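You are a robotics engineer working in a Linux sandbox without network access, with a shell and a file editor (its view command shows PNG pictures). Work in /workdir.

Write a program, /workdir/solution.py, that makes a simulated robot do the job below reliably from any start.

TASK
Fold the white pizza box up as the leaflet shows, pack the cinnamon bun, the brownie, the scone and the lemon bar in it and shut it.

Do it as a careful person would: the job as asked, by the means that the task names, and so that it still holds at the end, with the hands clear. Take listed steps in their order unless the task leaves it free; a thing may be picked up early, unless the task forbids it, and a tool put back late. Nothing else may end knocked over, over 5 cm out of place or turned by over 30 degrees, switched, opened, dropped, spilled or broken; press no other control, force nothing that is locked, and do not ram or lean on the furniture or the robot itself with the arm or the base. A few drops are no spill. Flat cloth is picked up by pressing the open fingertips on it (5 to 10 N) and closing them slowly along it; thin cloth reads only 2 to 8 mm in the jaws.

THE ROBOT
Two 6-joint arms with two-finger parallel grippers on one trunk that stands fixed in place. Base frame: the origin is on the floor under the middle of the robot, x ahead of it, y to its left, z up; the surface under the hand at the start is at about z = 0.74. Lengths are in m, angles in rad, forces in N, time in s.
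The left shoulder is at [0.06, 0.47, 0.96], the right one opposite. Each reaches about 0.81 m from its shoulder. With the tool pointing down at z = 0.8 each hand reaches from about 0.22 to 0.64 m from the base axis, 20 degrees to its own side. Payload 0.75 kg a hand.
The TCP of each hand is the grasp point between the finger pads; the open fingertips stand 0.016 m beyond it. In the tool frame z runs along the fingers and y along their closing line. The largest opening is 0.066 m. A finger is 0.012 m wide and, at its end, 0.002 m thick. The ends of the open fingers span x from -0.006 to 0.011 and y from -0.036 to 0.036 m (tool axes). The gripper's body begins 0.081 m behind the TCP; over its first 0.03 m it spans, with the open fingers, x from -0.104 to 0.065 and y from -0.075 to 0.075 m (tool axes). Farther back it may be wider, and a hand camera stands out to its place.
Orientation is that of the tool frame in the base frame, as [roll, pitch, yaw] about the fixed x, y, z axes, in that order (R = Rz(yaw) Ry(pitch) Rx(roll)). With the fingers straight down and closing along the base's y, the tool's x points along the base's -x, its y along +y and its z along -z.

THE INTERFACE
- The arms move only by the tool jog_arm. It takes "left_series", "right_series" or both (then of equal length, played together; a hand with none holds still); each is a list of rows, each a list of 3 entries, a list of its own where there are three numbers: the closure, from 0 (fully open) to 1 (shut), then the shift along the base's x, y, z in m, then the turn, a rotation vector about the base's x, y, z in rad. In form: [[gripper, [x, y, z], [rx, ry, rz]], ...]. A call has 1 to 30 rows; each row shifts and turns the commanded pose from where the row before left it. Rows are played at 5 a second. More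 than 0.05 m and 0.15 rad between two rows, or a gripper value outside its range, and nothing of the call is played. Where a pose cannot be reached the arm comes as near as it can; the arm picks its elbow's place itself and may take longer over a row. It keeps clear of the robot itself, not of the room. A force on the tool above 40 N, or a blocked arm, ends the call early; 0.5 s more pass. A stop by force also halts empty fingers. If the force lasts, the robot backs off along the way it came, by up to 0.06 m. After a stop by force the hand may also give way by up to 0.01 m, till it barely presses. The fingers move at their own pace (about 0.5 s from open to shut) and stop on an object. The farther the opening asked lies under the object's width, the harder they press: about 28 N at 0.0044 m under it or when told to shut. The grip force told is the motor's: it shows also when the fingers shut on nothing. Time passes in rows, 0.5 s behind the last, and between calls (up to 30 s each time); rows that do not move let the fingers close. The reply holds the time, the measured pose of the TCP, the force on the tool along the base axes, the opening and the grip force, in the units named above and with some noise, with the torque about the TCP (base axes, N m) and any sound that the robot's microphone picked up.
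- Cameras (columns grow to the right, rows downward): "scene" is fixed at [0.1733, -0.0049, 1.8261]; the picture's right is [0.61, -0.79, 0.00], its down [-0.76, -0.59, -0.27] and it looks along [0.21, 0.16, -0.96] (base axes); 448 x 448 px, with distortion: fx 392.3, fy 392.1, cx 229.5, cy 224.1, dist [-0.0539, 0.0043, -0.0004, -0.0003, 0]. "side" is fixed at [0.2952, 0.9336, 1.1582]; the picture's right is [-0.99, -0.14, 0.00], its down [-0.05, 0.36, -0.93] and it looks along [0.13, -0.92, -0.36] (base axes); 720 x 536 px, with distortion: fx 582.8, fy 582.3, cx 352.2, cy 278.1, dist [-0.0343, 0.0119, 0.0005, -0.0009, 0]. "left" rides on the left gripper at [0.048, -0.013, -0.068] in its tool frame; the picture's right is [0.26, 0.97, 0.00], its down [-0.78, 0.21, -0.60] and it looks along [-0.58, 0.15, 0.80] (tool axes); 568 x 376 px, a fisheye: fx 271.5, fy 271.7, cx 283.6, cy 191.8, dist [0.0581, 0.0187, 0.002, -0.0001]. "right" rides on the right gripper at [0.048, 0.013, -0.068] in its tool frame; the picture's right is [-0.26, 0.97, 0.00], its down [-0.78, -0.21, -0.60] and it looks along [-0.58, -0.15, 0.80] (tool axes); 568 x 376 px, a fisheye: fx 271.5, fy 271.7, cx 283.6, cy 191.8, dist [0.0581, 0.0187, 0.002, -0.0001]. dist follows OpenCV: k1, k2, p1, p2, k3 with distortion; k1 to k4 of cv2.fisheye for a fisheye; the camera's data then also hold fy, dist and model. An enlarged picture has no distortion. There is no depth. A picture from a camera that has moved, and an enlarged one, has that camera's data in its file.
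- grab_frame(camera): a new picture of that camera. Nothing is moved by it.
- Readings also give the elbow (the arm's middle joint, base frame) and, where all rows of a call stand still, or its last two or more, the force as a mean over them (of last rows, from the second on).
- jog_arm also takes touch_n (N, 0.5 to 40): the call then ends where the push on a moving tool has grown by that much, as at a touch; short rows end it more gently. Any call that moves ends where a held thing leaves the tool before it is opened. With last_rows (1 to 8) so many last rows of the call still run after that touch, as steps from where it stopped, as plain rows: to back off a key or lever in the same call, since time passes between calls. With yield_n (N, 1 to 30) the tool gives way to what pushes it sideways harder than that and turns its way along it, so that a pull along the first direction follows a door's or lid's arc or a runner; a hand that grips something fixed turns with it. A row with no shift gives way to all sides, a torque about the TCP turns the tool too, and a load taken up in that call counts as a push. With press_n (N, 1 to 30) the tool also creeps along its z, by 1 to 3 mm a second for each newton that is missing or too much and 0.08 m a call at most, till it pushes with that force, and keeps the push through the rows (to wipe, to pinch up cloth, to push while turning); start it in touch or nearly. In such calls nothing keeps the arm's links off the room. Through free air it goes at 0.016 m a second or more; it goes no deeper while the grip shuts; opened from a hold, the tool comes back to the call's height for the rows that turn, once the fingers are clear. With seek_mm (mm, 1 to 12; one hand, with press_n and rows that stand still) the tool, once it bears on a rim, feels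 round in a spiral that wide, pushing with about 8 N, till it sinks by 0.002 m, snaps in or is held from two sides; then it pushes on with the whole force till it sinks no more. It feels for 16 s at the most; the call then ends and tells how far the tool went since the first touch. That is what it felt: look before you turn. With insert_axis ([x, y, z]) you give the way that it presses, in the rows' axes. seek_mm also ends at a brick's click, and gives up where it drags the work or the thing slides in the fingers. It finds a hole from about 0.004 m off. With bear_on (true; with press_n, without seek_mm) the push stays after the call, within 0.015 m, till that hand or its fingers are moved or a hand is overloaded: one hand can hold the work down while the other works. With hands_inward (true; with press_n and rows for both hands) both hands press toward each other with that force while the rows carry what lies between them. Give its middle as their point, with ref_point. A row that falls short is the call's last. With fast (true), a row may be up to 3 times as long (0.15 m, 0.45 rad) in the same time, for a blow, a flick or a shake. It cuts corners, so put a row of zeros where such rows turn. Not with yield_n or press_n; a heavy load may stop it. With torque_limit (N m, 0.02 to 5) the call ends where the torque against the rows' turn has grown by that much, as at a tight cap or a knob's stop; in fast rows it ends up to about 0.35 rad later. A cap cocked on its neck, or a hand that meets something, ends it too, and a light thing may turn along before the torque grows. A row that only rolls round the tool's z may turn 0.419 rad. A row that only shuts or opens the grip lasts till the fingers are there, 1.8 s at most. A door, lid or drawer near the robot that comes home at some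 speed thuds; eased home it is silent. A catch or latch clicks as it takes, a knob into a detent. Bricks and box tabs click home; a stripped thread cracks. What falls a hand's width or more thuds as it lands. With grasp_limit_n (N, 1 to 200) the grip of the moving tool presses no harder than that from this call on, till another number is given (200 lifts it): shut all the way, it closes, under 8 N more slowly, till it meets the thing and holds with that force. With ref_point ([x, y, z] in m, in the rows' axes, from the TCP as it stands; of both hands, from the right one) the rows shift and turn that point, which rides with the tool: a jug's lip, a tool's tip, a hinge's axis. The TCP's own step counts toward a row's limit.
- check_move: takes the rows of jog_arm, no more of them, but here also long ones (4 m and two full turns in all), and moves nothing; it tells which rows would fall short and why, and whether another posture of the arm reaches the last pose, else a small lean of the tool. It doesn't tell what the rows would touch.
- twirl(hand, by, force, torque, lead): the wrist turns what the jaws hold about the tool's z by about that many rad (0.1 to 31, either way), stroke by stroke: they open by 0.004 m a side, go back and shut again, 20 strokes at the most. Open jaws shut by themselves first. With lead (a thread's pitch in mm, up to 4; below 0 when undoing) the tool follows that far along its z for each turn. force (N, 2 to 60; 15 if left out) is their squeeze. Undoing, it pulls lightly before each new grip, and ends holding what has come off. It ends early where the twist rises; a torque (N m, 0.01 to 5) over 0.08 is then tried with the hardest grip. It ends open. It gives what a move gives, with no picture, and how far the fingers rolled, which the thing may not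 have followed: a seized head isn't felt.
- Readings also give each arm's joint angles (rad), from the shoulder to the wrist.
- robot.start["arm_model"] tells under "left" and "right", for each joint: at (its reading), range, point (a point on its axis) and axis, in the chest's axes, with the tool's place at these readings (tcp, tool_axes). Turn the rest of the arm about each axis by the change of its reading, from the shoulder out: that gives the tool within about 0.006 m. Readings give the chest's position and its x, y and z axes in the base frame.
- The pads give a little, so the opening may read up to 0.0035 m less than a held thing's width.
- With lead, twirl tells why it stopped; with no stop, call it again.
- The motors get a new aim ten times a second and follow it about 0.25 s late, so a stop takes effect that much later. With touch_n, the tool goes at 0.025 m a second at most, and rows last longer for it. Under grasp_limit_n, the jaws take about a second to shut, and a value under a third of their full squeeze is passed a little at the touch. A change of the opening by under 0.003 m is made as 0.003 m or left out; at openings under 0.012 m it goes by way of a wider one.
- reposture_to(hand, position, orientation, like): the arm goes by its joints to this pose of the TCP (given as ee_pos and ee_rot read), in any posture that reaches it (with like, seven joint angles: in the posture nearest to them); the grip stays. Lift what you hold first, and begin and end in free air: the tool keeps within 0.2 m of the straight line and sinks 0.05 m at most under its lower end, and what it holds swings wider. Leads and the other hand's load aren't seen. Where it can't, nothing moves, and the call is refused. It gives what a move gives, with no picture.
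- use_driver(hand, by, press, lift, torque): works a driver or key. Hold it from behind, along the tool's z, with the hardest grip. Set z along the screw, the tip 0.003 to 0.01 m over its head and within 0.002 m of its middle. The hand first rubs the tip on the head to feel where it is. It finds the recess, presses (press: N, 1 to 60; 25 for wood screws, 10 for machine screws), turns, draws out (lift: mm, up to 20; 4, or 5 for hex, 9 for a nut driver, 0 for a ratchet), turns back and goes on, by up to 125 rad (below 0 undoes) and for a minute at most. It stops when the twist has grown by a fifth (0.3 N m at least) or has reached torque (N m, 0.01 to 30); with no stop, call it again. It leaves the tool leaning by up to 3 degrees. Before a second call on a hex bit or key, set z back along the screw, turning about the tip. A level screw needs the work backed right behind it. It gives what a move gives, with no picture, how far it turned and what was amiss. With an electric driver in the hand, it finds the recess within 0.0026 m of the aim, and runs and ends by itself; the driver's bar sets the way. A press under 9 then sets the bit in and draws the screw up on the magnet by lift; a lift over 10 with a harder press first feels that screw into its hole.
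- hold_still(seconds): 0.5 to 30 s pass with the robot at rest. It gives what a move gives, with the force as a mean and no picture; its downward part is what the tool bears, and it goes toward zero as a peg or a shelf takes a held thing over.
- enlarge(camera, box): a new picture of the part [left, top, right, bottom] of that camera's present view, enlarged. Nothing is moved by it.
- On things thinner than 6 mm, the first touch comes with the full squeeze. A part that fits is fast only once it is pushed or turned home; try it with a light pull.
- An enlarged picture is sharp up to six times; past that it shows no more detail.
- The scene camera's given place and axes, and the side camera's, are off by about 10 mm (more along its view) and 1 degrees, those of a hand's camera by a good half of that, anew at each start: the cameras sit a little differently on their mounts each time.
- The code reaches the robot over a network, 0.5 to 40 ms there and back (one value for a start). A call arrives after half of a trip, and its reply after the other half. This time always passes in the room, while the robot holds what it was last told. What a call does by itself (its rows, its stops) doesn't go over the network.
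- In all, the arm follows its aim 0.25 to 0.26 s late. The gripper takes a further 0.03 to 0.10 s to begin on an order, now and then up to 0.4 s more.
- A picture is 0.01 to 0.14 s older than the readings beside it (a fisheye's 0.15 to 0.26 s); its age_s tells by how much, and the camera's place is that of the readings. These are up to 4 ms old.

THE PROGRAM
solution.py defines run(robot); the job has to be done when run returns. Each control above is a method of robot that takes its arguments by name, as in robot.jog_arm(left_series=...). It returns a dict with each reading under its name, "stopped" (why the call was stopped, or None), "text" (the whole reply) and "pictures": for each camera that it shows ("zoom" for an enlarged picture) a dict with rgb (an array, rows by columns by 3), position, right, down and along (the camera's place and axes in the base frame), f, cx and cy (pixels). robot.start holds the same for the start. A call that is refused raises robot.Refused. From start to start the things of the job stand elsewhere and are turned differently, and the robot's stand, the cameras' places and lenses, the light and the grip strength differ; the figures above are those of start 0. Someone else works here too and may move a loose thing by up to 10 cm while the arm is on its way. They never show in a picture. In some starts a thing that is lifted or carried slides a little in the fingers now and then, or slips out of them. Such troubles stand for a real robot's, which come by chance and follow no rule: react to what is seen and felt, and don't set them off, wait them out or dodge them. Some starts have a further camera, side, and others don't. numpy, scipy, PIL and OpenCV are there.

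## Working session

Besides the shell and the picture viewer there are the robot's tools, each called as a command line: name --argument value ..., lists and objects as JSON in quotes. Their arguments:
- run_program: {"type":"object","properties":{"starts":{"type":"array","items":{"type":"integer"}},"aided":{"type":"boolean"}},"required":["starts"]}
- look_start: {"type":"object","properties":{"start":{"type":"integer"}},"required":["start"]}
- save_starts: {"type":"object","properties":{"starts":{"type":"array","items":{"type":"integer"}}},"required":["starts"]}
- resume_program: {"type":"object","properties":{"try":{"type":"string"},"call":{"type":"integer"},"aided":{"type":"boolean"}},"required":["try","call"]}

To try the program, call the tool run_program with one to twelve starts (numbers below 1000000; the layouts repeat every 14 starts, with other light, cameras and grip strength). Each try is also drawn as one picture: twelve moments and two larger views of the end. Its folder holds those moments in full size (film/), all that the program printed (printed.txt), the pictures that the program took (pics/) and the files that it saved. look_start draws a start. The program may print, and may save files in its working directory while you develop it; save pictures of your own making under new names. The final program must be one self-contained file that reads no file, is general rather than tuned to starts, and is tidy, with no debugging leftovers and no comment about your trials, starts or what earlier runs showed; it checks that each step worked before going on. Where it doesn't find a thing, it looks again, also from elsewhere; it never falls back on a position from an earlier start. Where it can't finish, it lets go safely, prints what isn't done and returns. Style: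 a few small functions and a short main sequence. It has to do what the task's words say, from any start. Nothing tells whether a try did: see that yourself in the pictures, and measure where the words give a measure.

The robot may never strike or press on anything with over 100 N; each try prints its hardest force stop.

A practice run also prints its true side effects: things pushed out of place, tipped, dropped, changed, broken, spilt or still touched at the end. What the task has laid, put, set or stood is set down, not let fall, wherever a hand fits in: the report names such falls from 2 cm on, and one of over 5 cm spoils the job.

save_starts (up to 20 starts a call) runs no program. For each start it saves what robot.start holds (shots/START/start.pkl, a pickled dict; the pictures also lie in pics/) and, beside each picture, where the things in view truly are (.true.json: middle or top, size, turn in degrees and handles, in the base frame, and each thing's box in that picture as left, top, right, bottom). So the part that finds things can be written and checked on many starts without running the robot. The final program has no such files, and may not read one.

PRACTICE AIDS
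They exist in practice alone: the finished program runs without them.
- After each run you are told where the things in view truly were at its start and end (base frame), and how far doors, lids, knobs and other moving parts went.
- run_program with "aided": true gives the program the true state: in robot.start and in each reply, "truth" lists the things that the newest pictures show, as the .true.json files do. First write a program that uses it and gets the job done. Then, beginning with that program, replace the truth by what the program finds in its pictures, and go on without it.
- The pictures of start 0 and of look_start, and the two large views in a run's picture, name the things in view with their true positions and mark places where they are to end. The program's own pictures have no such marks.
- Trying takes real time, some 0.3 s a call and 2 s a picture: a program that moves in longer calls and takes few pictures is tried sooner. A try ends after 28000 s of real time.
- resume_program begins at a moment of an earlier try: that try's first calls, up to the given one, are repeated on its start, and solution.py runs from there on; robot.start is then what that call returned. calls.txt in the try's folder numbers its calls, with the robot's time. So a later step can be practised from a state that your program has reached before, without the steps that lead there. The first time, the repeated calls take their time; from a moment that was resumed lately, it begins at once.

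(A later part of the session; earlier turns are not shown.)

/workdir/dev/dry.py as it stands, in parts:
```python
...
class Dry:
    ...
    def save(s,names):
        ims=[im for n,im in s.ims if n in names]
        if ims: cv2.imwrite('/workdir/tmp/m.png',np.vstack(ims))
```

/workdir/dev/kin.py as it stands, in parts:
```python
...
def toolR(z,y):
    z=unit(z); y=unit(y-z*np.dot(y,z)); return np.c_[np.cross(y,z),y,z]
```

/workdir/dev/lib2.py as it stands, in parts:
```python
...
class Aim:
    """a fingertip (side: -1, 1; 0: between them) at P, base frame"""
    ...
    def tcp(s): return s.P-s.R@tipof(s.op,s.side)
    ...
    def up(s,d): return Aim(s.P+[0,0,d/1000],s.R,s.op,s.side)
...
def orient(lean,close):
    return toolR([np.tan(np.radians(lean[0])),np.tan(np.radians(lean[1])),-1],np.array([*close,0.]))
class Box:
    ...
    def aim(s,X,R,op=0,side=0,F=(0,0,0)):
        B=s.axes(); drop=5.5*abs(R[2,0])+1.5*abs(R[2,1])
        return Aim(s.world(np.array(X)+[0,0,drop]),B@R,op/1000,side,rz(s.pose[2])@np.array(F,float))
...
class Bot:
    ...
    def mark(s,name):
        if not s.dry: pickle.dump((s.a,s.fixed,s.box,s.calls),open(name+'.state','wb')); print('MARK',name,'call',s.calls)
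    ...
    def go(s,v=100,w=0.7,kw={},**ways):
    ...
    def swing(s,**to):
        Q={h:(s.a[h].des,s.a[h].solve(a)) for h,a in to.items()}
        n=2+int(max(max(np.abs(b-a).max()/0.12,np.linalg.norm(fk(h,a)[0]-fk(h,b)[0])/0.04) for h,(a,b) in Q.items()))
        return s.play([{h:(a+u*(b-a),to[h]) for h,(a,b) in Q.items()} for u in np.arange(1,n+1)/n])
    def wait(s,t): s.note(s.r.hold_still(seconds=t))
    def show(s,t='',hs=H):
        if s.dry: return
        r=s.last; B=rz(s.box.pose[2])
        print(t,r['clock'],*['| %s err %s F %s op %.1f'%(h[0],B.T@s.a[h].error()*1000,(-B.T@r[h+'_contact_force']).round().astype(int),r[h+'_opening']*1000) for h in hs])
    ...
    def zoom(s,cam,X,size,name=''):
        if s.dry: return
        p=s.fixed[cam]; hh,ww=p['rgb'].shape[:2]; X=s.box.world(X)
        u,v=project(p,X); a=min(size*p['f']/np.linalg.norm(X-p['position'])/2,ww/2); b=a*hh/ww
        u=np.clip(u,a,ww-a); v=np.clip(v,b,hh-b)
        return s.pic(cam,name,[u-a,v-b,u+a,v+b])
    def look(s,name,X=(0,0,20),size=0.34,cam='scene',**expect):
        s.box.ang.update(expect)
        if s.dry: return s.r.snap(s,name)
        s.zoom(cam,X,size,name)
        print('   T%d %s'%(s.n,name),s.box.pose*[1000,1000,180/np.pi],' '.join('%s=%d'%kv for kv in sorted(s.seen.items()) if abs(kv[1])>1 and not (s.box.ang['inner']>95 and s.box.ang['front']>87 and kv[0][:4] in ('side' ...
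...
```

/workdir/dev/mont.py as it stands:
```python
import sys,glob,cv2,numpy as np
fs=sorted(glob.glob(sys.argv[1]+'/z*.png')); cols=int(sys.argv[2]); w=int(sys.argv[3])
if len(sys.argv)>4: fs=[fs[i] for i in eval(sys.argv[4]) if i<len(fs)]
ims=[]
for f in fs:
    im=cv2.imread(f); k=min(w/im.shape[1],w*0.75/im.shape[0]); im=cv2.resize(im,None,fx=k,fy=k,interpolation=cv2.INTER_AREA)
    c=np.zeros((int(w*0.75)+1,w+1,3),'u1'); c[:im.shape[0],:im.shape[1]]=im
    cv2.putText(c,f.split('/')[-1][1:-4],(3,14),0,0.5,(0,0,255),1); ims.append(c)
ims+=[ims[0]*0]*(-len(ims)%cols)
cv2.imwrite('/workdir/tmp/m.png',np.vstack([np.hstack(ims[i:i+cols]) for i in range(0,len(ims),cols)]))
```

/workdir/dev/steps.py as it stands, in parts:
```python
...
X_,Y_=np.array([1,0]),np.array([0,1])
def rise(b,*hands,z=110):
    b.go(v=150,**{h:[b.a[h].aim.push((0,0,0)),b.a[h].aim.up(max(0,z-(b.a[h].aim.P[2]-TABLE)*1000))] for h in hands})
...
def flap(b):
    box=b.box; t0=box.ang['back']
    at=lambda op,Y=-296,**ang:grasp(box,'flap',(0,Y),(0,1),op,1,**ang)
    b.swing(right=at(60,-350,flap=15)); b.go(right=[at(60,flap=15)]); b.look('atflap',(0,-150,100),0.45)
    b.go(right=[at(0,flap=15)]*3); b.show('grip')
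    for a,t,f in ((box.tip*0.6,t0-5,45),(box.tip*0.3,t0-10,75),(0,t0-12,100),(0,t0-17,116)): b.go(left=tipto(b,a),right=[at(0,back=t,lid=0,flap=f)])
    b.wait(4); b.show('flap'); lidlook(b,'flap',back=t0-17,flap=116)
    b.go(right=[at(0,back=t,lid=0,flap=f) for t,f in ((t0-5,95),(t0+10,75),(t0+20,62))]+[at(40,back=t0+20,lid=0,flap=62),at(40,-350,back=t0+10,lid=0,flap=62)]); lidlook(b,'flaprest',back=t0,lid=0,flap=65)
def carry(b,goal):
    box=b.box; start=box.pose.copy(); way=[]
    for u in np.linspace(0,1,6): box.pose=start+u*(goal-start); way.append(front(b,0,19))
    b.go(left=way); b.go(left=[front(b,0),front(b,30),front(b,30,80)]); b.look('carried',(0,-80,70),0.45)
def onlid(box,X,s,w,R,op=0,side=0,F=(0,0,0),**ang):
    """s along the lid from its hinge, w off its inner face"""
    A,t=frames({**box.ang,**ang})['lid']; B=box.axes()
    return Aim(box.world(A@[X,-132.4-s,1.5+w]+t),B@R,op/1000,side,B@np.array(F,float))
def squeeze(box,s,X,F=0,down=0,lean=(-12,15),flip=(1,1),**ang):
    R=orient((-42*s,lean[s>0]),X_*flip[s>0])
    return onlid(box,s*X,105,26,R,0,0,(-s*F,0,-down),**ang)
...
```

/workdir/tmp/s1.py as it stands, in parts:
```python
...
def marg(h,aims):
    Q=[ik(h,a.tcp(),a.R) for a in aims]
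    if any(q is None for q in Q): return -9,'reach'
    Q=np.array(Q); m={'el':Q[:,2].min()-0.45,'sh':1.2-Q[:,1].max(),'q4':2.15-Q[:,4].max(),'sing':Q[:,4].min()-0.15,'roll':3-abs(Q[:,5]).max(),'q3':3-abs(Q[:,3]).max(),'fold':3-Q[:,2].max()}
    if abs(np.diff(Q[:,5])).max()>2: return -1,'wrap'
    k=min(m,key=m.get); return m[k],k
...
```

```bash
cd /workdir; cat dev/model.py dev/kin.py dev/cam.py; cat tmp/s1.py tmp/s3.py
```

```text
import numpy as np
from kin import *
TABLE=0.74
def _panels():
    def both(half): return half+[(-x,y) for x,y in half[::-1]]
    P={'floor':(None,(0,0),(0,0),both([(76.6,81.6),(76.6,-81.6)])),
       'front':('floor',(0,81.6),(0,1),both([(78.1,132.6),(78.1,81.6)])),
       'rim':('front',(0,132.6),(0,1),both([(73.9,139.4),(73.9,132.6)])),
       'inner':('rim',(0,139.4),(0,1),both([(24,187.2),(27,190.3),(57,190.3),(60,187.2),(70.8,187.2),(73.9,139.4)])),
       'back':('floor',(0,-81.6),(0,-1),both([(76.6,-81.6),(76.6,-132.4)])),
       'lid':('back',(0,-132.4),(0,-1),both([(72.4,-132.4),(72.4,-285)])),
       'flap':('lid',(0,-285),(0,-1),both([(66.8,-285),(55,-325.8)]))}
    for s,n in ((-1,'N'),(1,'F')):
        def m(pts,t=1): return [(s*x,t*y) for x,y in pts][::s*t]
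        P['side'+n]=('floor',(s*76.6,0),(s,0),m([(76.6,78.3),(127.7,78.3),(127.7,-78.3),(76.6,-78.3)]))
        for t,e in ((1,'f'),(-1,'b')):
            P['ear'+n+e]=('side'+n,(0,t*78.2),(0,t),m([(79.7,136.7),(115.5,136.7),(125.8,116.8),(125.8,78.2),(79.7,78.2)],t))
        P['wing'+n]=('lid',(s*72.2,0),(s,0),m([(72.2,-138.2),(80,-140),(88.5,-145.5),(96,-153.7),(105.5,-167.5),(114.8,-185.7),(114.8,-260.2),(72.2,-277)]))
    return P
PANELS=_panels()
def frames(ang):
    """each panel's (R,t): flat blank coordinates (mm) -> box frame"""
    T={}
    for n,(par,o,d,_) in PANELS.items():
        if par is None: T[n]=(np.eye(3),np.zeros(3)); continue
        o=np.array([*o,1.5]); R=rv(np.radians(ang.get(n,0))*np.array([d[1],-d[0],0.])); A,a=T[par]
        T[n]=(A@R,A@(o-R@o)+a)
    return T
def polys(ang,z=1.5):
    return {n:np.c_[PANELS[n][3],np.full(len(PANELS[n][3]),z)]@R.T+t for n,(R,t) in frames(ang).items()}
NAMES={'right side':'sideN','left side':'sideF','right front ear':'earNf','right back ear':'earNb','left front ear':'earFf','left back ear':'earFb','front wall':'front','wall top':'rim','inner wall':'inner','back wall':'back','lid':'lid','right lid wing':'wingN','left lid wing':'wingF','lid flap':'flap'}
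import numpy as np
from scipy.spatial.transform import Rotation as Rot
SH={'left':np.array([0.06,0.47,0.96]),'right':np.array([0.06,-0.47,0.96])}
SG={'left':np.array([-1,1,1,-1,1,-1.]),'right':np.ones(6)}
L1=np.hypot(0.05955,0.3); A1=np.arctan2(0.05955,0.3); L2=0.3; L3=0.1997
LO=np.array([-3.05,-1.815,0.035,-3.05,-1.83,-3.05]); HI=np.array([3.05,1.2217,3.1,3.05,2.199,3.05])
RT=np.array([[0,0,1],[0,1,0],[-1,0,0.]])
def rx(a): c,s=np.cos(a),np.sin(a); return np.array([[1,0,0],[0,c,-s],[0,s,c]])
def ry(a): c,s=np.cos(a),np.sin(a); return np.array([[c,0,s],[0,1,0],[-s,0,c]])
def rz(a): c,s=np.cos(a),np.sin(a); return np.array([[c,-s,0],[s,c,0],[0,0,1]])
def rv(v): return Rot.from_rotvec(v).as_matrix()
def lg(R): return Rot.from_matrix(R).as_rotvec()
def unit(v): v=np.asarray(v,float); return v/np.linalg.norm(v)
def joints(r,h): return np.array(r[h+'_joint angles'])[[0,1,3,4,5,6]]*SG[h]
def pose(r,h): return np.array(r[h+'_ee_pos']),Rot.from_euler('xyz',r[h+'_ee_rot']).as_matrix()
def chain(h,q):
    R0=rz(q[0]); e=SH[h]+R0@ry(q[1]+A1)@[0,0,L1]
    R2=R0@ry(q[1]+q[2]-np.pi/2); w=e+R2[:,0]*L2
    R3=R2@rx(q[3]); R4=R3@ry(q[4]); R=R4@rx(q[5])@RT
    p=w+R[:,2]*L3
    return p,R,np.array([SH[h],SH[h],e,w,w,w]),np.array([[0,0,1],R0[:,1],R0[:,1],R2[:,0],R3[:,1],R4[:,0]])
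def fk(h,q): return chain(h,q)[:2]
def jac(h,q):
    p,R,P,A=chain(h,q); return np.vstack([np.cross(A,p-P).T,A.T])
def ik(h,p,R,near=None):
    w=p-R[:,2]*L3-SH[h]; d=np.linalg.norm(w)
    if d>L1+L2-1e-6: return None
    q0=np.arctan2(w[1],w[0]); r=np.hypot(w[0],w[1])
    up=np.arctan2(r,w[2])-np.arccos((L1**2+d*d-L2**2)/(2*L1*d))
    q1=up-A1; q2=np.pi-np.arccos((L1**2+L2**2-d*d)/(2*L1*L2))+A1
    M=(rz(q0)@ry(q1+q2-np.pi/2)).T@R@RT.T
    q4=np.arccos(np.clip(M[0,0],-1,1)); q3=np.arctan2(M[1,0],-M[2,0]); q5=np.arctan2(M[0,1],M[0,2])
    return np.array([q0,q1,q2,q3,q4,q5])
def toolR(z,y):
    z=unit(z); y=unit(y-z*np.dot(y,z)); return np.c_[np.cross(y,z),y,z]
import numpy as np, cv2
def project(p, X):
    """world points -> pixels for a picture dict"""
    X=np.asarray(X,float)
    d=X-p['position']
    c=np.stack([d@p['right'],d@p['down'],d@p['along']],-1)
    return cam_project(p,c)
def cam_project(p,c):
    x,y,z=c[...,0],c[...,1],c[...,2]
    fy=p.get('fy',p['f']); m=p.get('model'); k=p.get('dist')
    if m=='fisheye':
        r=np.hypot(x,y)+1e-12; t=np.arctan2(r,z)
        td=t*(1+k[0]*t**2+k[1]*t**4+k[2]*t**6+k[3]*t**8)
        a,b=x/r*td,y/r*td
    else:
        a,b=x/z,y/z
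        if k is not None:
            r2=a*a+b*b; g=1+k[0]*r2+k[1]*r2**2+k[4]*r2**3
            a,b=a*g+2*k[2]*a*b+k[3]*(r2+2*a*a), b*g+k[2]*(r2+2*b*b)+2*k[3]*a*b
    return np.stack([p['cx']+p['f']*a,p['cy']+fy*b],-1)
def topview(p,z,x0,x1,y0,y1,res):
    xs=np.arange(x1,x0,-res); ys=np.arange(y1,y0,-res)
    X,Y=np.meshgrid(xs,ys,indexing='ij')
    uv=project(p,np.stack([X,Y,np.full_like(X,z)],-1)).astype('f4')
    return cv2.remap(np.ascontiguousarray(p['rgb']),uv[...,0],uv[...,1],cv2.INTER_CUBIC)
def cam_rays(p,uv):
    uv=np.asarray(uv,float); k=p.get('dist')
    a=(uv[...,0]-p['cx'])/p['f']; b=(uv[...,1]-p['cy'])/p.get('fy',p['f'])
    if p.get('model')=='fisheye':
        td=np.hypot(a,b)+1e-12; t=td.copy()
        for _ in range(20): t=td/(1+k[0]*t**2+k[1]*t**4+k[2]*t**6+k[3]*t**8)
        return np.stack([a/td*np.sin(t),b/td*np.sin(t),np.cos(t)],-1)
    x,y=a,b
    if k is not None:
        for _ in range(10):
            r2=x*x+y*y; g=1+k[0]*r2+k[1]*r2**2; x,y=a/g,b/g
    return np.stack([x,y,np.ones_like(x)],-1)
import sys; sys.path.append('/workdir/dev')
from steps import *
def marg(h,aims):
    Q=[ik(h,a.tcp(),a.R) for a in aims]
    if any(q is None for q in Q): return -9,'reach'
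    Q=np.array(Q); m={'el':Q[:,2].min()-0.45,'sh':1.2-Q[:,1].max(),'q4':2.15-Q[:,4].max(),'sing':Q[:,4].min()-0.15,'roll':3-abs(Q[:,5]).max(),'q3':3-abs(Q[:,3]).max(),'fold':3-Q[:,2].max()}
    if abs(np.diff(Q[:,5])).max()>2: return -1,'wrap'
    k=min(m,key=m.get); return m[k],k
if __name__=='__main__':
  for pose,back,lid in (((.40,-.07,-10),40,0),((.40,-.07,-10),40,35),((.40,-.08,-35),40,35),((.38,-.10,-45),40,35),((.36,-.14,-45),40,35)):
    box=Box(np.array(pose)*[1,1,np.pi/180]); box.ang.update(back=back,lid=lid); print(pose,back,lid)
    for s in (1,-1):
        n='wing'+'NF'[s>0]; out=[]
        for g in (20,35,50):
          for flip in (1,-1):
            at=lambda a,op,d=0:grasp(box,n,(s*(90+d*sin(g)),-243-d*cos(g)),(-s*sin(g),cos(g)),op,flip,**{n:a})
            out.append('g%d%+d %.2f %s'%(g,flip,*marg('right',[at(20,60,55)]+[at(a,0) for a in (20,40,60,80,100,115)]+[at(60,30,60)])))
        print('  ',n,' | '.join(out))
from s1 import *
for pose in ((.40,-.07,-10),(.40,-.07,-25),(.40,-.08,-35),(.38,-.12,-35),(.36,-.16,-45)):
    box=Box(np.array(pose)*[1,1,np.pi/180]); print(pose)
    for h,s in (('left',-1),('right',1)):
        out=[]
        for l in ((-25,-12,0) if s<0 else (0,15,30)):
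          for f in (1,-1):
            A=[squeeze(box,s,X,lean=(l,l),flip=(f,f),back=t,lid=u) for X,t,u in ((125,31,0),(68,31,0),(68,60,0),(68,89,0),(68,89,35),(68,89,68),(110,89,68))]
            out.append('%d%+d %.2f %s'%(l,f,*marg(h,A)))
        print('  ',h,' | '.join(out))
```

```bash
cd /workdir; cat dev/clear.py dev/dry.py tmp/d2.py; cat > tmp/s4.py <<'E'
from s1 import *
import itertools
def best(box,h,s,t0=31):
    out=[]
    for o,l,f in itertools.product((32,42),(-30,-15,0,15,30),(1,-1)):
        A=[onlid(box,s*X,105,26,orient((-o*s,l),X_*f),back=t,lid=u) for X,t,u in ((115,t0,0),(68,t0,0),(68,60,0),(68,89,0),(68,89,35),(68,89,68),(105,89,68))]
        m,k=marg(h,A); out.append((m,k,o,l,f))
    return max(out)
for yaw in (-20,-35,-50,-70,-90):
  print('yaw',yaw)
  for x in (.36,.42,.48):
    row=[]
    for y in (-.16,-.08,0,.08):
        box=Box([x,y,np.radians(yaw)])
        a,c=best(box,'left',-1),best(box,'right',1)
        row.append('(%.2f,%.2f) L%5.2f %-4s %d %3d R%5.2f %-4s %d %3d'%(x,y,max(a[0],-1),a[1][:4],a[2],a[3],max(c[0],-1),c[1][:4],c[2],c[3]))
    print(' | '.join(row))
E
cd tmp; python3 s4.py
```

```text
"""clearance checks and drawings (development only)"""
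import numpy as np, cv2
from scipy.spatial import cKDTree
from model import *
def _box(x0,x1,y0,y1,z0,z1,st=0.006):
    g=[np.linspace(a,b,max(2,int((b-a)/st)+2)) for a,b in ((x0,x1),(y0,y1),(z0,z1))]
    P=np.stack(np.meshgrid(*g,indexing='ij'),-1).reshape(-1,3)
    e=np.zeros(len(P),bool)
    for k in range(3): e|=(P[:,k]==g[k][0])|(P[:,k]==g[k][-1])
    return P[e]
BODY={'rail':_box(-.02,.03,-.075,.075,-.111,-.078),'house':_box(-.028,.028,-.03,.03,-.2,-.111),'d405':np.r_[_box(-.118,-.065,-.022,.022,-.155,-.098),_box(-.07,-.02,-.015,.015,-.14,-.11)]}
def _finger():
    P=[]
    zs=[-.078,-.055,-.035,.016]
    for z in np.linspace(-.078,.016,24):
        x0,x1,y0,y1=[np.interp(z,zs,v) for v in ([-.036,-.030,-.022,-.0025],[.03,.033,.026,.0095],[.007,.007,.005,0],[.028,.028,.023,.0015])]
        P+=[[x,y,z] for x in np.linspace(x0,x1,6) for y in (y0,y1)]+[[x,(y0+y1)/2,z] for x in (x0,x1)]
    return np.array(P)
FING=_finger()
def parts(h,p,R,op,q=None):
    s=0.013*(1 if h=='right' else -1)
    D=dict(BODY,fish=_box(.03,.065,s-.014,s+.014,-.095,-.06))
    D['f+']=FING+[0,op/2,0]; D['f-']=(FING+[0,op/2,0])*[1,-1,1]
    D={k:v@R.T+p for k,v in D.items()}
    if q is not None:
        _,_,P,_=chain(h,q); e,w=P[2],P[3]; a=unit(w-e); u=unit(np.cross(a,[0.1,0.2,1])); v=np.cross(a,u)
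        D['fore']=np.array([e+t*(w-e)+0.033*(np.cos(k)*u+np.sin(k)*v) for t in np.linspace(0,1.08,30) for k in np.arange(12)*0.524])
    return D
def handhand(A,B):
    best=(9,'')
    for a,P in A.items():
        t=cKDTree(P)
        for b,Q in B.items(): best=min(best,(t.query(Q)[0].min(),a+'/'+b))
    return best
def static(A):
    best=(9,'')
    for a,P in A.items():
        if a[0]=='f' and a[1] in '+-': d=9
        else: d=P[:,2].min()-TABLE
        best=min(best,(d,a+'/table'))
        dx,dz=P[:,0]-0.2,P[:,2]-0.833
        best=min(best,(np.where((dx<0)&(dz<0),np.maximum(dx,dz),np.hypot(np.maximum(dx,0),np.maximum(dz,0))).min(),a+'/platform'))
    return best
def tobox(P,box): return (P-box.world([0,0,0]))@box.axes()*1000
def topanels(A,fr,ang,thr=8):
    out=[]
    for n,(R,t) in frames(ang).items():
        poly=np.array(PANELS[n][3],'f4')
        for a,P in A.items():
            L=(tobox(P,fr)-t)@R; dz=np.abs(L[:,2]-1.5)-1.5
            k=(dz<thr)&(L[:,:2]>poly.min(0)-thr).all(1)&(L[:,:2]<poly.max(0)+thr).all(1)
            if not k.any(): continue
            dp=np.array([-cv2.pointPolygonTest(poly,(float(x),float(y)),True) for x,y in L[k,:2]])
            d=np.hypot(np.maximum(dp,0),np.maximum(dz[k],0)).min()
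            if d<thr: out.append((round(d),a+'/'+n))
    return sorted(out)
def draw(hands,fr,ang,title='',k=0.8,size=(400,300)):
    ims=[]
    for ax,org in (((1,0),(0.58,0.5)),((1,2),(0.58,0.92)),((0,2),(0.5,0.92))):
        im=np.full((size[1],size[0],3),255,'u1')
        sg=np.array([1,1 if ax[1]==0 else -1])
        f=lambda P:(P[:,ax]*sg*k+np.array(org)*size).astype('i4')
        for h,A in hands.items():
            for P in A.values(): cv2.polylines(im,[cv2.convexHull(f(tobox(P,fr)))],True,(200,60,0) if h=='left' else (0,0,200))
        for P in polys(ang).values(): cv2.polylines(im,[f(P)],True,(0,130,0))
        cv2.rectangle(im,(0,0),size,(0,0,0)); ims.append(im)
    cv2.putText(ims[0],title,(3,14),0,0.45,(0,0,0))
    return np.hstack(ims)
import sys; sys.path.append('/workdir/dev')
from lib2 import *
import clear as C
class Dry:
    dry=True
    def __init__(s):
        s.start=pickle.load(open('/workdir/shots/1/start.pkl','rb')); s.st=dict(s.start,text='',stopped=None); s.ims=[]; s.worst={}; s.rows=0; s.q={}
    def hands(s,b): return {h:C.parts(h,*a.true(a.des),a.aim.op,a.des+a.off) for h,a in b.a.items()}
    def see(s,b):
        s.rows+=1; A=s.hands(b); w=s.worst
        for h,a in b.a.items():
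            w[h[0]]=min(w.get(h[0],(9,'')),C.static(A[h])); s.st[h+'_joint angles']=np.insert(a.des*SG[h],2,0); s.q.setdefault(h,[]).append(a.des)
        if s.rows%2==0 and np.linalg.norm(b.L.true(b.L.des)[0]-b.R.true(b.R.des)[0])<0.4: w['hh']=min(w.get('hh',(9,'')),C.handhand(A['left'],A['right']))
    def snap(s,b,name):
        A=s.hands(b); s.worst['hh']=min(s.worst.get('hh',(9,'')),C.handhand(A['left'],A['right']))
        Q={h:np.array(q) for h,q in s.q.items()}
        print('%-8s'%name,'xmax %d'%(1000*max(P[:,0].max() for a in A.values() for P in a.values())),'%3.0fs'%(s.rows*0.2),' '.join('%d:%s'%(v[0]*1000,v[1]) for k,v in s.worst.items() if v[0]<0.03),'|',*['%s el%.2f p%.2f r%.1f..%.1f'%(h[0],q[:,2].min(),q[:,4].min(),q[:,5].min(),q[:,5].max()) for h,q in Q.items()],'|',*[h[0]+':'+','.join('%d:%s'%x for x in C.topanels(A[h],b.box,b.box.ang)) for h in H])
        s.worst={}; s.q={}; s.ims.append((name,C.draw(A,b.box,b.box.ang,name)))
    def jog_arm(s,**k): return s.st
    def hold_still(s,seconds): s.rows+=int(seconds*5); return s.st
    def reposture_to(s,hand,like,**k): s.st[hand+'_joint angles']=like; return s.st
    def save(s,names):
        ims=[im for n,im in s.ims if n in names]
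        if ims: cv2.imwrite('/workdir/tmp/m.png',np.vstack(ims))
import sys; sys.path.append('/workdir/dev')
from dry import *
from steps import *
r=Dry(); b=Bot(r,'/workdir/runs/041_start1/rolled.state')
if sys.argv[1]!='-': b.box.pose=np.array(eval(sys.argv[1]))*[1,1,np.pi/180]
for h,a in b.a.items(): r.st[h+'_joint angles']=np.insert(a.des*SG[h],2,0)
try:
    rise(b,'right',z=80); takefront(b); raiselid(b); wing(b,1); wing(b,-1); flap(b)
finally: r.save(sys.argv[2:])
yaw -20
(0.36,-0.16) L-1.00 reac 42  30 R 0.44 sh   32  30 | (0.36,-0.08) L 0.03 sh   42 -30 R 0.34 sh   32  30 | (0.36,0.00) L 0.24 sing 42 -15 R 0.17 sh   32  30 | (0.36,0.08) L 0.39 sing 42   0 R-1.00 reac 42  30
(0.42,-0.16) L-1.00 reac 42  30 R 0.25 sh   32  30 | (0.42,-0.08) L-1.00 wrap 42 -30 R 0.10 sh   32  30 | (0.42,0.00) L 0.14 sing 42 -15 R-1.00 reac 42  30 | (0.42,0.08) L 0.30 sing 42   0 R-1.00 reac 42  30
(0.48,-0.16) L-1.00 reac 42  30 R-1.00 reac 42  30 | (0.48,-0.08) L-1.00 reac 42  30 R-1.00 reac 42  30 | (0.48,0.00) L 0.09 sing 32 -15 R-1.00 reac 42  30 | (0.48,0.08) L 0.24 sh   42  15 R-1.00 reac 42  30
yaw -35
(0.36,-0.16) L-1.00 reac 42  30 R 0.58 sh   32  30 | (0.36,-0.08) L 0.06 sing 32 -15 R 0.51 sh   32  30 | (0.36,0.00) L 0.31 sh   42  15 R 0.39 sh   32  30 | (0.36,0.08) L 0.43 sh   42  30 R 0.21 sh   32  30
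(0.42,-0.16) L-1.00 reac 42  30 R 0.43 sh   32  30 | (0.42,-0.08) L 0.17 sing 32 -30 R 0.34 sh   32  30 | (0.42,0.00) L 0.30 sh   42  15 R 0.20 sh   32  30 | (0.42,0.08) L 0.43 sh   42  30 R-1.00 reac 42  30
(0.48,-0.16) L-1.00 reac 42  30 R 0.22 sh   32  30 | (0.48,-0.08) L 0.18 sh   32 -30 R 0.09 sh   32  30 | (0.48,0.00) L 0.27 sh   42  15 R-1.00 reac 42  30 | (0.48,0.08) L 0.41 sh   42  30 R-1.00 reac 42  30
yaw -50
(0.36,-0.16) L 0.20 sh   32 -30 R 0.53 fold 42  15 | (0.36,-0.08) L 0.29 sing 42  15 R 0.53 fold 32  15 | (0.36,0.00) L 0.46 sh   42  30 R 0.48 sh   42  30 | (0.36,0.08) L 0.47 sing 32  30 R 0.35 sh   42  30
(0.42,-0.16) L 0.16 sing 42 -30 R 0.51 fold 32  30 | (0.42,-0.08) L 0.24 sh   32  15 R 0.51 sh   32  30 | (0.42,0.00) L 0.41 roll 32  30 R 0.41 sh   32  30 | (0.42,0.08) L 0.39 sing 32  30 R 0.25 sh   32  30
(0.48,-0.16) L 0.13 sh   42 -30 R 0.42 sh   32  30 | (0.48,-0.08) L 0.34 sing 32 -15 R 0.35 sh   32  30 | (0.48,0.00) L 0.40 sh   32  30 R 0.22 sh   32  30 | (0.48,0.08) L 0.32 sing 32  30 R-0.10 el   32  30
yaw -70
(0.36,-0.16) L 0.32 sing 32 -15 R 0.50 fold 32 -15 | (0.36,-0.08) L 0.36 sing 32 -30 R 0.47 sh   32 -15 | (0.36,0.00) L 0.36 sing 32 -30 R 0.47 sh   42   0 | (0.36,0.08) L 0.41 sing 32 -30 R 0.32 sh   42   0
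(0.42,-0.16) L 0.32 sing 32  15 R 0.53 fold 32   0 | (0.42,-0.08) L 0.32 sing 42 -30 R 0.47 sh   32   0 | (0.42,0.00) L 0.45 sh   32 -30 R 0.41 sing 42  15 | (0.42,0.08) L 0.52 sing 32 -30 R 0.29 sh   42  15
(0.48,-0.16) L 0.18 sh   32  15 R 0.51 sh   32  15 | (0.48,-0.08) L 0.29 sh   32 -15 R 0.47 sing 42  30 | (0.48,0.00) L 0.35 sh   42 -30 R 0.32 sing 42  30 | (0.48,0.08) L 0.45 sh   42 -30 R 0.20 sing 42  30
yaw -90
(0.36,-0.16) L 0.24 sing 32   0 R 0.41 fold 32 -30 | (0.36,-0.08) L 0.38 sh   32 -15 R 0.51 sh   32 -30 | (0.36,0.00) L 0.43 sh   42 -30 R 0.43 sh   42 -30 | (0.36,0.08) L 0.51 sh   32 -30 R 0.38 sh   32 -15
(0.42,-0.16) L 0.20 sing 32  30 R 0.46 fold 32 -15 | (0.42,-0.08) L 0.27 sh   42 -15 R 0.52 sh   32 -15 | (0.42,0.00) L 0.42 sh   42 -15 R 0.42 sh   42 -15 | (0.42,0.08) L 0.52 sh   32 -15 R 0.27 sh   42 -15
(0.48,-0.16) L 0.16 sh   32  30 R 0.45 sing 32   0 | (0.48,-0.08) L 0.22 sh   42   0 R 0.41 sing 42   0 | (0.48,0.00) L 0.34 sing 32   0 R 0.34 sing 32   0 | (0.48,0.08) L 0.41 sing 42   0 R 0.22 sh   42   0
```

```bash
cd /workdir; python3 - <<'E'
import re
s=open('dev/steps.py').read()
i=s.index('def squeeze(')
s=s[:i]+'''def margin(h,aims):
    Q=[ik(h,a.tcp(),a.R) for a in aims]
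    if any(q is None for q in Q): return -9
    Q=np.array(Q)
    if len(Q)>1 and abs(np.diff(Q[:,5])).max()>2: return -1
    return min(Q[:,2].min()-0.45,1.2-Q[:,1].max(),2.15-Q[:,4].max(),Q[:,4].min()-0.15,3-abs(Q[:,[3,5]]).max(),3-Q[:,2].max())
def wingsin(b):
    box=b.box; t0=box.ang['back']; R={}; S={'left':-1,'right':1}
    for h,s in S.items():
        opts=[orient((-40*s,l),X_*f) for l in (-15,0,15,30) for f in (1,-1)]
        m=[margin(h,[onlid(box,s*X,105,26,A,back=t,lid=u) for X,t,u in ((115,t0,0),(68,t0,0),(68,60,0),(68,89,0),(68,89,35),(68,89,68),(105,89,68))]) for A in opts]
        print(h,np.round(m,2).tolist()); R[h]=opts[np.argmax(np.minimum(m,0.25)-[0.02,0.02,0,0,0.01,0.01,0.03,0.03])]
    def both(*way): return {h:[onlid(box,s*X,105,26,R[h],0,0,(-s*F,0,-down),**k) for X,F,down,k in way] for h,s in S.items()}
    b.swing(**{h:a[0].up(70) for h,a in both((125,0,0,{})).items()})
    b.go(**both((125,0,0,{}),(100,0,0,{}))); b.look('beside',(0,-80,70),0.45)
    b.go(v=30,**both((80,2,0,{}),(68,6,0,{}))); b.show('squeezed'); b.look('squeezed',(0,-80,70),0.45,wingN=103,wingF=103)
    b.go(v=60,**both(*[(68,6,1,dict(back=t,lid=0)) for t in np.linspace(t0,89,5)[1:]])); b.show('upright'); b.look('upright',(0,-40,70),0.45,back=89)
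    b.go(v=50,**both(*[(68,6,2,dict(back=89,lid=t)) for t in (10,20,30)])); b.show('l30'); b.look('l30',(0,-20,70),0.45,lid=30)
    b.go(v=50,**both(*[(68,6,2,dict(back=89,lid=t)) for t in (40,50,60,68)])); b.wait(3); b.show('l68'); b.look('l68',(0,0,70),0.35,lid=68)
    b.zoom('side',(0,0,70),0.4,'l68'); b.mark('l68')
    k=dict(back=89,lid=68)
    b.go(v=50,**both((80,0,0,k),(110,0,0,k))); rise(b,*H,z=150); b.look('let',(0,0,70),0.35,wingN=88,wingF=88); b.zoom('side',(0,0,70),0.4,'let')
'''
open('dev/steps.py','w').write(s)
E
cat > tmp/d3.py <<'E'
import sys; sys.path.append('/workdir/dev')
from dry import *
from steps import *
r=Dry(); b=Bot(r,'/workdir/runs/043_start1/flap.state')
for h,a in b.a.items(): r.st[h+'_joint angles']=np.insert(a.des*SG[h],2,0)
try:
    print(b.R.aim.P, b.box.ang)
    b.go(right=[b.R.aim.up(40)]); b.swing(right=Aim([0.42,-0.33,1.0],toolR([0.2,0.2,-1],np.array([1,0,0.])),0))
    carry(b,np.array(eval(sys.argv[1]))*[1,1,np.pi/180]); wingsin(b)
finally: r.save(sys.argv[2:])
E
python3 tmp/d3.py "(.43,-.04,-48)" beside squeezed upright l68
```

```text
[ 0.4 -0.3  1. ] {'floor': 0.0, 'front': 89.9, 'rim': 82.2, 'inner': 98.4, 'back': np.float64(31.208338754013962), 'lid': -0.5, 'flap': 64.6, 'sideN': 88.9, 'earNf': 89.6, 'earNb': 87.7, 'wingN': 59.7, 'sideF': 88.9, 'earFf': 89.6, 'earFb': 88.2, 'wingF': 59.4}
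carried  xmax 562   5s  | l el0.72 p1.04 r-0.9..0.1 r el1.50 p1.12 r0.9..1.8 | l: r:
left [0.05, 0.06, -0.07, -0.08, 0.2, 0.08, 0.26, 0.23]
right [-9.0, -9.0, -9.0, -9.0, 0.21, 0.17, 0.35, 0.34]
beside   xmax 432   8s 6:f-/platform | l el0.78 p1.13 r0.1..0.7 r el1.87 p0.90 r1.6..1.9 | l:5:f+/wingN,7:f-/wingN r:5:f-/wingF,7:f+/wingF
squeezed xmax 410  10s 9:f-/platform | l el0.99 p1.15 r0.7..0.8 r el2.27 p0.84 r1.6..1.6 | l:0:f+/wingN,0:f-/wingN r:0:f+/wingF,0:f-/wingF
upright  xmax 517  13s 22:f-/platform | l el1.03 p0.93 r0.8..0.8 r el1.72 p0.85 r1.7..2.1 | l:0:f+/lid,0:f+/wingN,0:f-/wingN r:0:f+/wingF,0:f-/lid,0:f-/wingF
l30      xmax 554  14s  | l el1.49 p0.80 r0.8..0.8 r el1.50 p0.95 r2.1..2.2 | l:0:f+/lid,0:f+/wingN,0:f-/wingN r:0:f+/wingF,0:f-/lid,0:f-/wingF
l68      xmax 579  19s 15:d405/platform | l el1.60 p0.67 r0.6..0.7 r el1.34 p0.91 r2.1..2.2 | l:0:f+/lid,0:f+/wingN,0:f-/wingN r:0:f+/wingF,0:f-/lid,0:f-/wingF
let      xmax 607  21s -2:d405/platform | l el1.69 p0.66 r0.4..0.7 r el1.23 p0.92 r2.1..2.3 | l: r:
```

View /workdir/tmp/m.png

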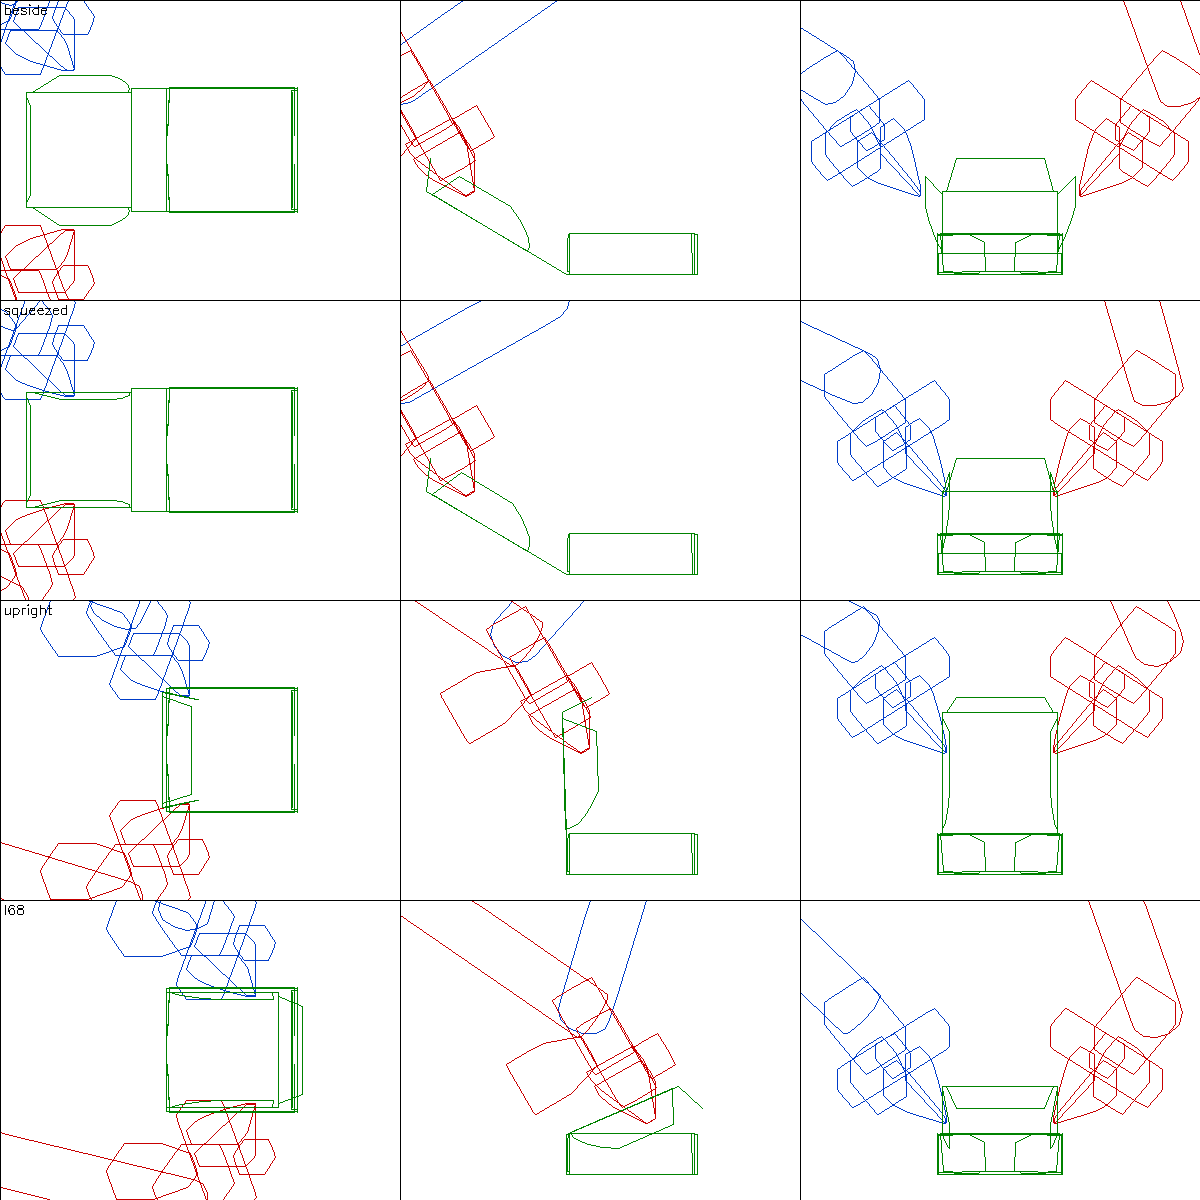

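```bash
cd /workdir; python3 - <<'E'
s=open('dev/steps.py').read()
s=s.replace("opts=[orient((-40*s,l),X_*f) for l in (-15,0,15,30) for f in (1,-1)]","opts=[orient((-45*s,l),X_*f) for l in (-15,0,15,30) for f in (1,-1)]")
s=s.replace("np.minimum(m,0.25)","np.minimum(m,0.15)")
open('dev/steps.py','w').write(s)
E
python3 tmp/d3.py "(.43,-.04,-48)" 
cat > solution.py <<'E'
import sys; sys.path.append('/workdir/dev')
from steps import *
def run(robot):
    b=Bot(robot,'/workdir/runs/043_start1/flap.state')
    b.go(right=[b.R.aim.up(40)]); b.swing(right=Aim([0.42,-0.33,1.0],toolR([0.2,0.2,-1],np.array([1,0,0.])),0))
    carry(b,np.array([.43,-.04,np.radians(-48)])); b.mark('carried'); wingsin(b); b.mark('wingsin')
E
```

```text
[ 0.4 -0.3  1. ] {'floor': 0.0, 'front': 89.9, 'rim': 82.2, 'inner': 98.4, 'back': np.float64(31.208338754013962), 'lid': -0.5, 'flap': 64.6, 'sideN': 88.9, 'earNf': 89.6, 'earNb': 87.7, 'wingN': 59.7, 'sideF': 88.9, 'earFf': 89.6, 'earFb': 88.2, 'wingF': 59.4}
carried  xmax 562   5s  | l el0.72 p1.04 r-0.9..0.1 r el1.50 p1.12 r0.9..1.8 | l: r:
left [-1.0, -1.0, -0.06, -1.0, 0.18, -1.0, 0.31, 0.01]
right [-9.0, -9.0, -9.0, -9.0, 0.15, 0.11, 0.3, 0.28]
beside   xmax 453   8s 8:f-/platform | l el0.81 p0.79 r0.1..0.5 r el1.85 p1.13 r1.9..2.1 | l:6:f+/wingN,7:f-/wingN r:6:f-/wingF,7:f+/wingF
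squeezed xmax 431  10s 11:f-/platform | l el1.33 p0.79 r0.3..0.4 r el2.07 p1.07 r2.0..2.0 | l:0:f+/wingN,0:f-/wingN r:0:f+/wingF,0:f-/wingF
upright  xmax 538  13s 24:f-/platform | l el1.35 p0.59 r0.5..0.6 r el1.46 p1.09 r2.0..2.4 | l:0:f+/wingN,0:f-/wingN,6:f+/lid r:0:f+/wingF,0:f-/wingF,6:f-/lid
l30      xmax 575  14s  | l el1.69 p0.46 r0.5..0.6 r el1.20 p1.27 r2.4..2.5 | l:0:f+/wingN,0:f-/wingN,3:f+/lid r:0:f+/wingF,0:f-/wingF,3:f-/lid
l68      xmax 599  19s  | l el1.77 p0.36 r0.1..0.5 r el0.98 p1.27 r2.5..2.5 | l:0:f+/wingN,0:f-/wingN,3:f+/lid r:0:f+/wingF,0:f-/wingF,3:f-/lid
let      xmax 627  21s 14:d405/platform | l el1.84 p0.36 r-0.2..0.5 r el0.81 p1.29 r2.5..2.6 | l: r:
```

resume_program --try "043_start1" --call 179 --aided true

```text
start 1: the program ran to its end; ended at 351 s after 22 calls; force stops 0; side effects: none; picture: runs/044_start1/film.png
truly, at the start (base frame, m): white pizza box middle [0.39, 0.006, 0.741], turned 180.0 degrees; cinnamon bun middle [0.442, 0.301, 0.762], turned 17.0 degrees; white pizza box inside top [0.39, 0.004, 0.743], turned 180.0 degrees; brownie middle [0.356, 0.277, 0.761], turned 23.0 degrees; scone middle [0.328, 0.365, 0.763], turned 37.0 degrees; lemon bar middle [0.414, 0.39, 0.76], turned 102.0 degrees; white pizza box right side middle [0.287, 0.006, 0.741], turned to -0.0 degrees (shut 90.0, open 0.0); white pizza box right back ear middle [0.287, -0.101, 0.741], turned to 0.0 degrees (shut 90.0, open 0.0); white pizza box right front ear middle [0.288, 0.114, 0.741], turned to -0.0 degrees (shut 90.0, open 0.0); white pizza box back wall middle [0.389, -0.101, 0.741], turned to -0.0 degrees (shut 90.0, open 0.0); white pizza box front wall middle [0.39, 0.113, 0.741], turned to -0.0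 degrees (shut 90.0, open 0.0); white pizza box wall top middle [0.39, 0.142, 0.741], turned to -0.0 degrees (shut 90.0, open 0.0); white pizza box right lid wing middle [0.298, -0.206, 0.741], turned to 0.0 degrees (shut 90.0, open 0.0); white pizza box left side middle [0.492, 0.006, 0.741], turned to -0.0 degrees (shut 90.0, open 0.0); white pizza box inner wall middle [0.39, 0.171, 0.741], turned to 0.0 degrees (shut 90.0, open 0.0); white pizza box lid middle [0.389, -0.203, 0.741], turned to 0.0 degrees (shut 90.0, open 0.0)
truly, at the end (base frame, m): white pizza box middle [0.433, -0.041, 0.741], turned 131.0 degrees; cinnamon bun middle [0.442, 0.301, 0.762], turned 17.0 degrees; white pizza box inside top [0.431, -0.042, 0.743], turned 131.0 degrees; brownie middle [0.356, 0.277, 0.761], turned 23.0 degrees; scone middle [0.328, 0.365, 0.763], turned 37.0 degrees; lemon bar middle [0.414, 0.39, 0.76], turned 102.0 degrees; white pizza box right side middle [0.382, 0.017, 0.767], turned to 88.9 degrees (shut 90.0, open 0.0); white pizza box left side middle [0.483, -0.099, 0.767], turned to 88.9 degrees (shut 90.0, open 0.0); white pizza box right front ear middle [0.461, 0.046, 0.768], turned to 89.6 degrees (shut 90.0, open 0.0); white pizza box wall top middle [0.492, 0.01, 0.793], turned to 81.7 degrees (shut 90.0, open 0.0); white pizza box right back ear middle [0.341, -0.057, 0.768], turned to 87.5 degrees (shut 90.0, open 0.0); white pizza box left back ear middle [0.405, -0.13, 0.768], turned to 88.0 degrees (shut 90.0, open 0.0); white pizza box inner wall middle [0.489, 0.008, 0.768], turned to 97.4 degrees (shut 90.0, open 0.0); white pizza box front wall middle [0.494, 0.013, 0.767], turned to 89.5 degrees (shut 90.0, open 0.0); white pizza box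 back wall middle [0.354, -0.11, 0.753], turned to 26.8 degrees (shut 90.0, open 0.0); white pizza box right lid wing middle [0.234, -0.105, 0.814], turned to 59.7 degrees (shut 90.0, open 0.0)
truly, parts that move: white pizza box right side turns from 90 (shut) to 0 (open) degrees: -0 at the start, -0 to 88.9 on the way, 88.9 at the end; white pizza box right back ear turns from 90 (shut) to 0 (open) degrees: 0 at the start, 0 to 87.7 on the way, 87.5 at the end; white pizza box right front ear turns from 90 (shut) to 0 (open) degrees: -0 at the start, -0 to 89.8 on the way, 89.6 at the end; white pizza box back wall turns from 90 (shut) to 0 (open) degrees: -0 at the start, -1.8 to 31.2 on the way, 26.8 at the end; white pizza box front wall turns from 90 (shut) to 0 (open) degrees: -0 at the start, -0 to 90.2 on the way, 89.5 at the end; white pizza box wall top turns from 90 (shut) to 0 (open) degrees: -0 at the start, -0 to 82.2 on the way, 81.7 at the end; white pizza box right lid wing turns from 90 (shut) to 0 (open) degrees: 0 at the start, 0 to 109.2 on the way, 59.7 at the end; white pizza box left side turns from 90 (shut) to 0 (open) degrees: -0 at the start, -0 to 88.9 on the way, 88.9 at the end
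   T1 carried [431.6 -40.5 -48.2] back=30 
MARK carried call 184
left [-1.0, -1.0, -0.06, -1.0, 0.18, -1.0, 0.3, 0.01]
right [-9.0, -9.0, -9.0, -9.0, 0.15, 0.11, 0.3, 0.28]
   T2 beside [431.2 -40.8 -48.2] back=30 flap=64 wingF=59 wingN=59 
squeezed 336.8 | l err [7.5 9.6 7. ] F [ 5 -4  0] op 0.0 | r err [-11.9  -2.9   4. ] F [-2 -5  2] op 0.0
   T3 squeezed [429.5 -44.  -49. ] back=24 flap=64 lid=-1 wingF=60 wingN=60 tip -3
upright 340.2 | l err [3.2 3.8 1.9] F [-6  3  2] op 0.0 | r err [-17.4  -2.9   1.3] F [1 7 0] op 0.0
   T4 upright [432.3 -41.6 -49.1] back=26 flap=64 lid=-1 wingF=59 wingN=59 
l30 342.3 | l err [ 0.8 -1.  -0.1] F [-1  0 -2] op 0.0 | r err [-22.6  -2.9   0.6] F [3 8 0] op 0.0
   T5 l30 [432.7 -41.2 -48.9] back=26 
l68 348.0 | l err [ 0.  -1.2 -0.9] F [-2  0 -1] op 0.0 | r err [-26.8  -2.3  -0.5] F [ 1  7 -2] op 0.0
   T6 l68 [432.7 -41.2 -48.9] back=26 
MARK l68 call 197
   T8 let [432.7 -41.2 -48.9] back=26 
MARK wingsin call 201
```

```bash
cd /workdir; ls runs/044_start1/*.png; python3 dev/mont.py runs/044_start1 4 400
```

```text
runs/044_start1/film.png
runs/044_start1/z001_carriedsc.png
runs/044_start1/z002_besidesc.png
runs/044_start1/z003_squeezedsc.png
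runs/044_start1/z004_uprightsc.png
runs/044_start1/z005_l30sc.png
runs/044_start1/z006_l68sc.png
runs/044_start1/z007_l68si.png
runs/044_start1/z008_letsc.png
runs/044_start1/z009_letsi.png
```

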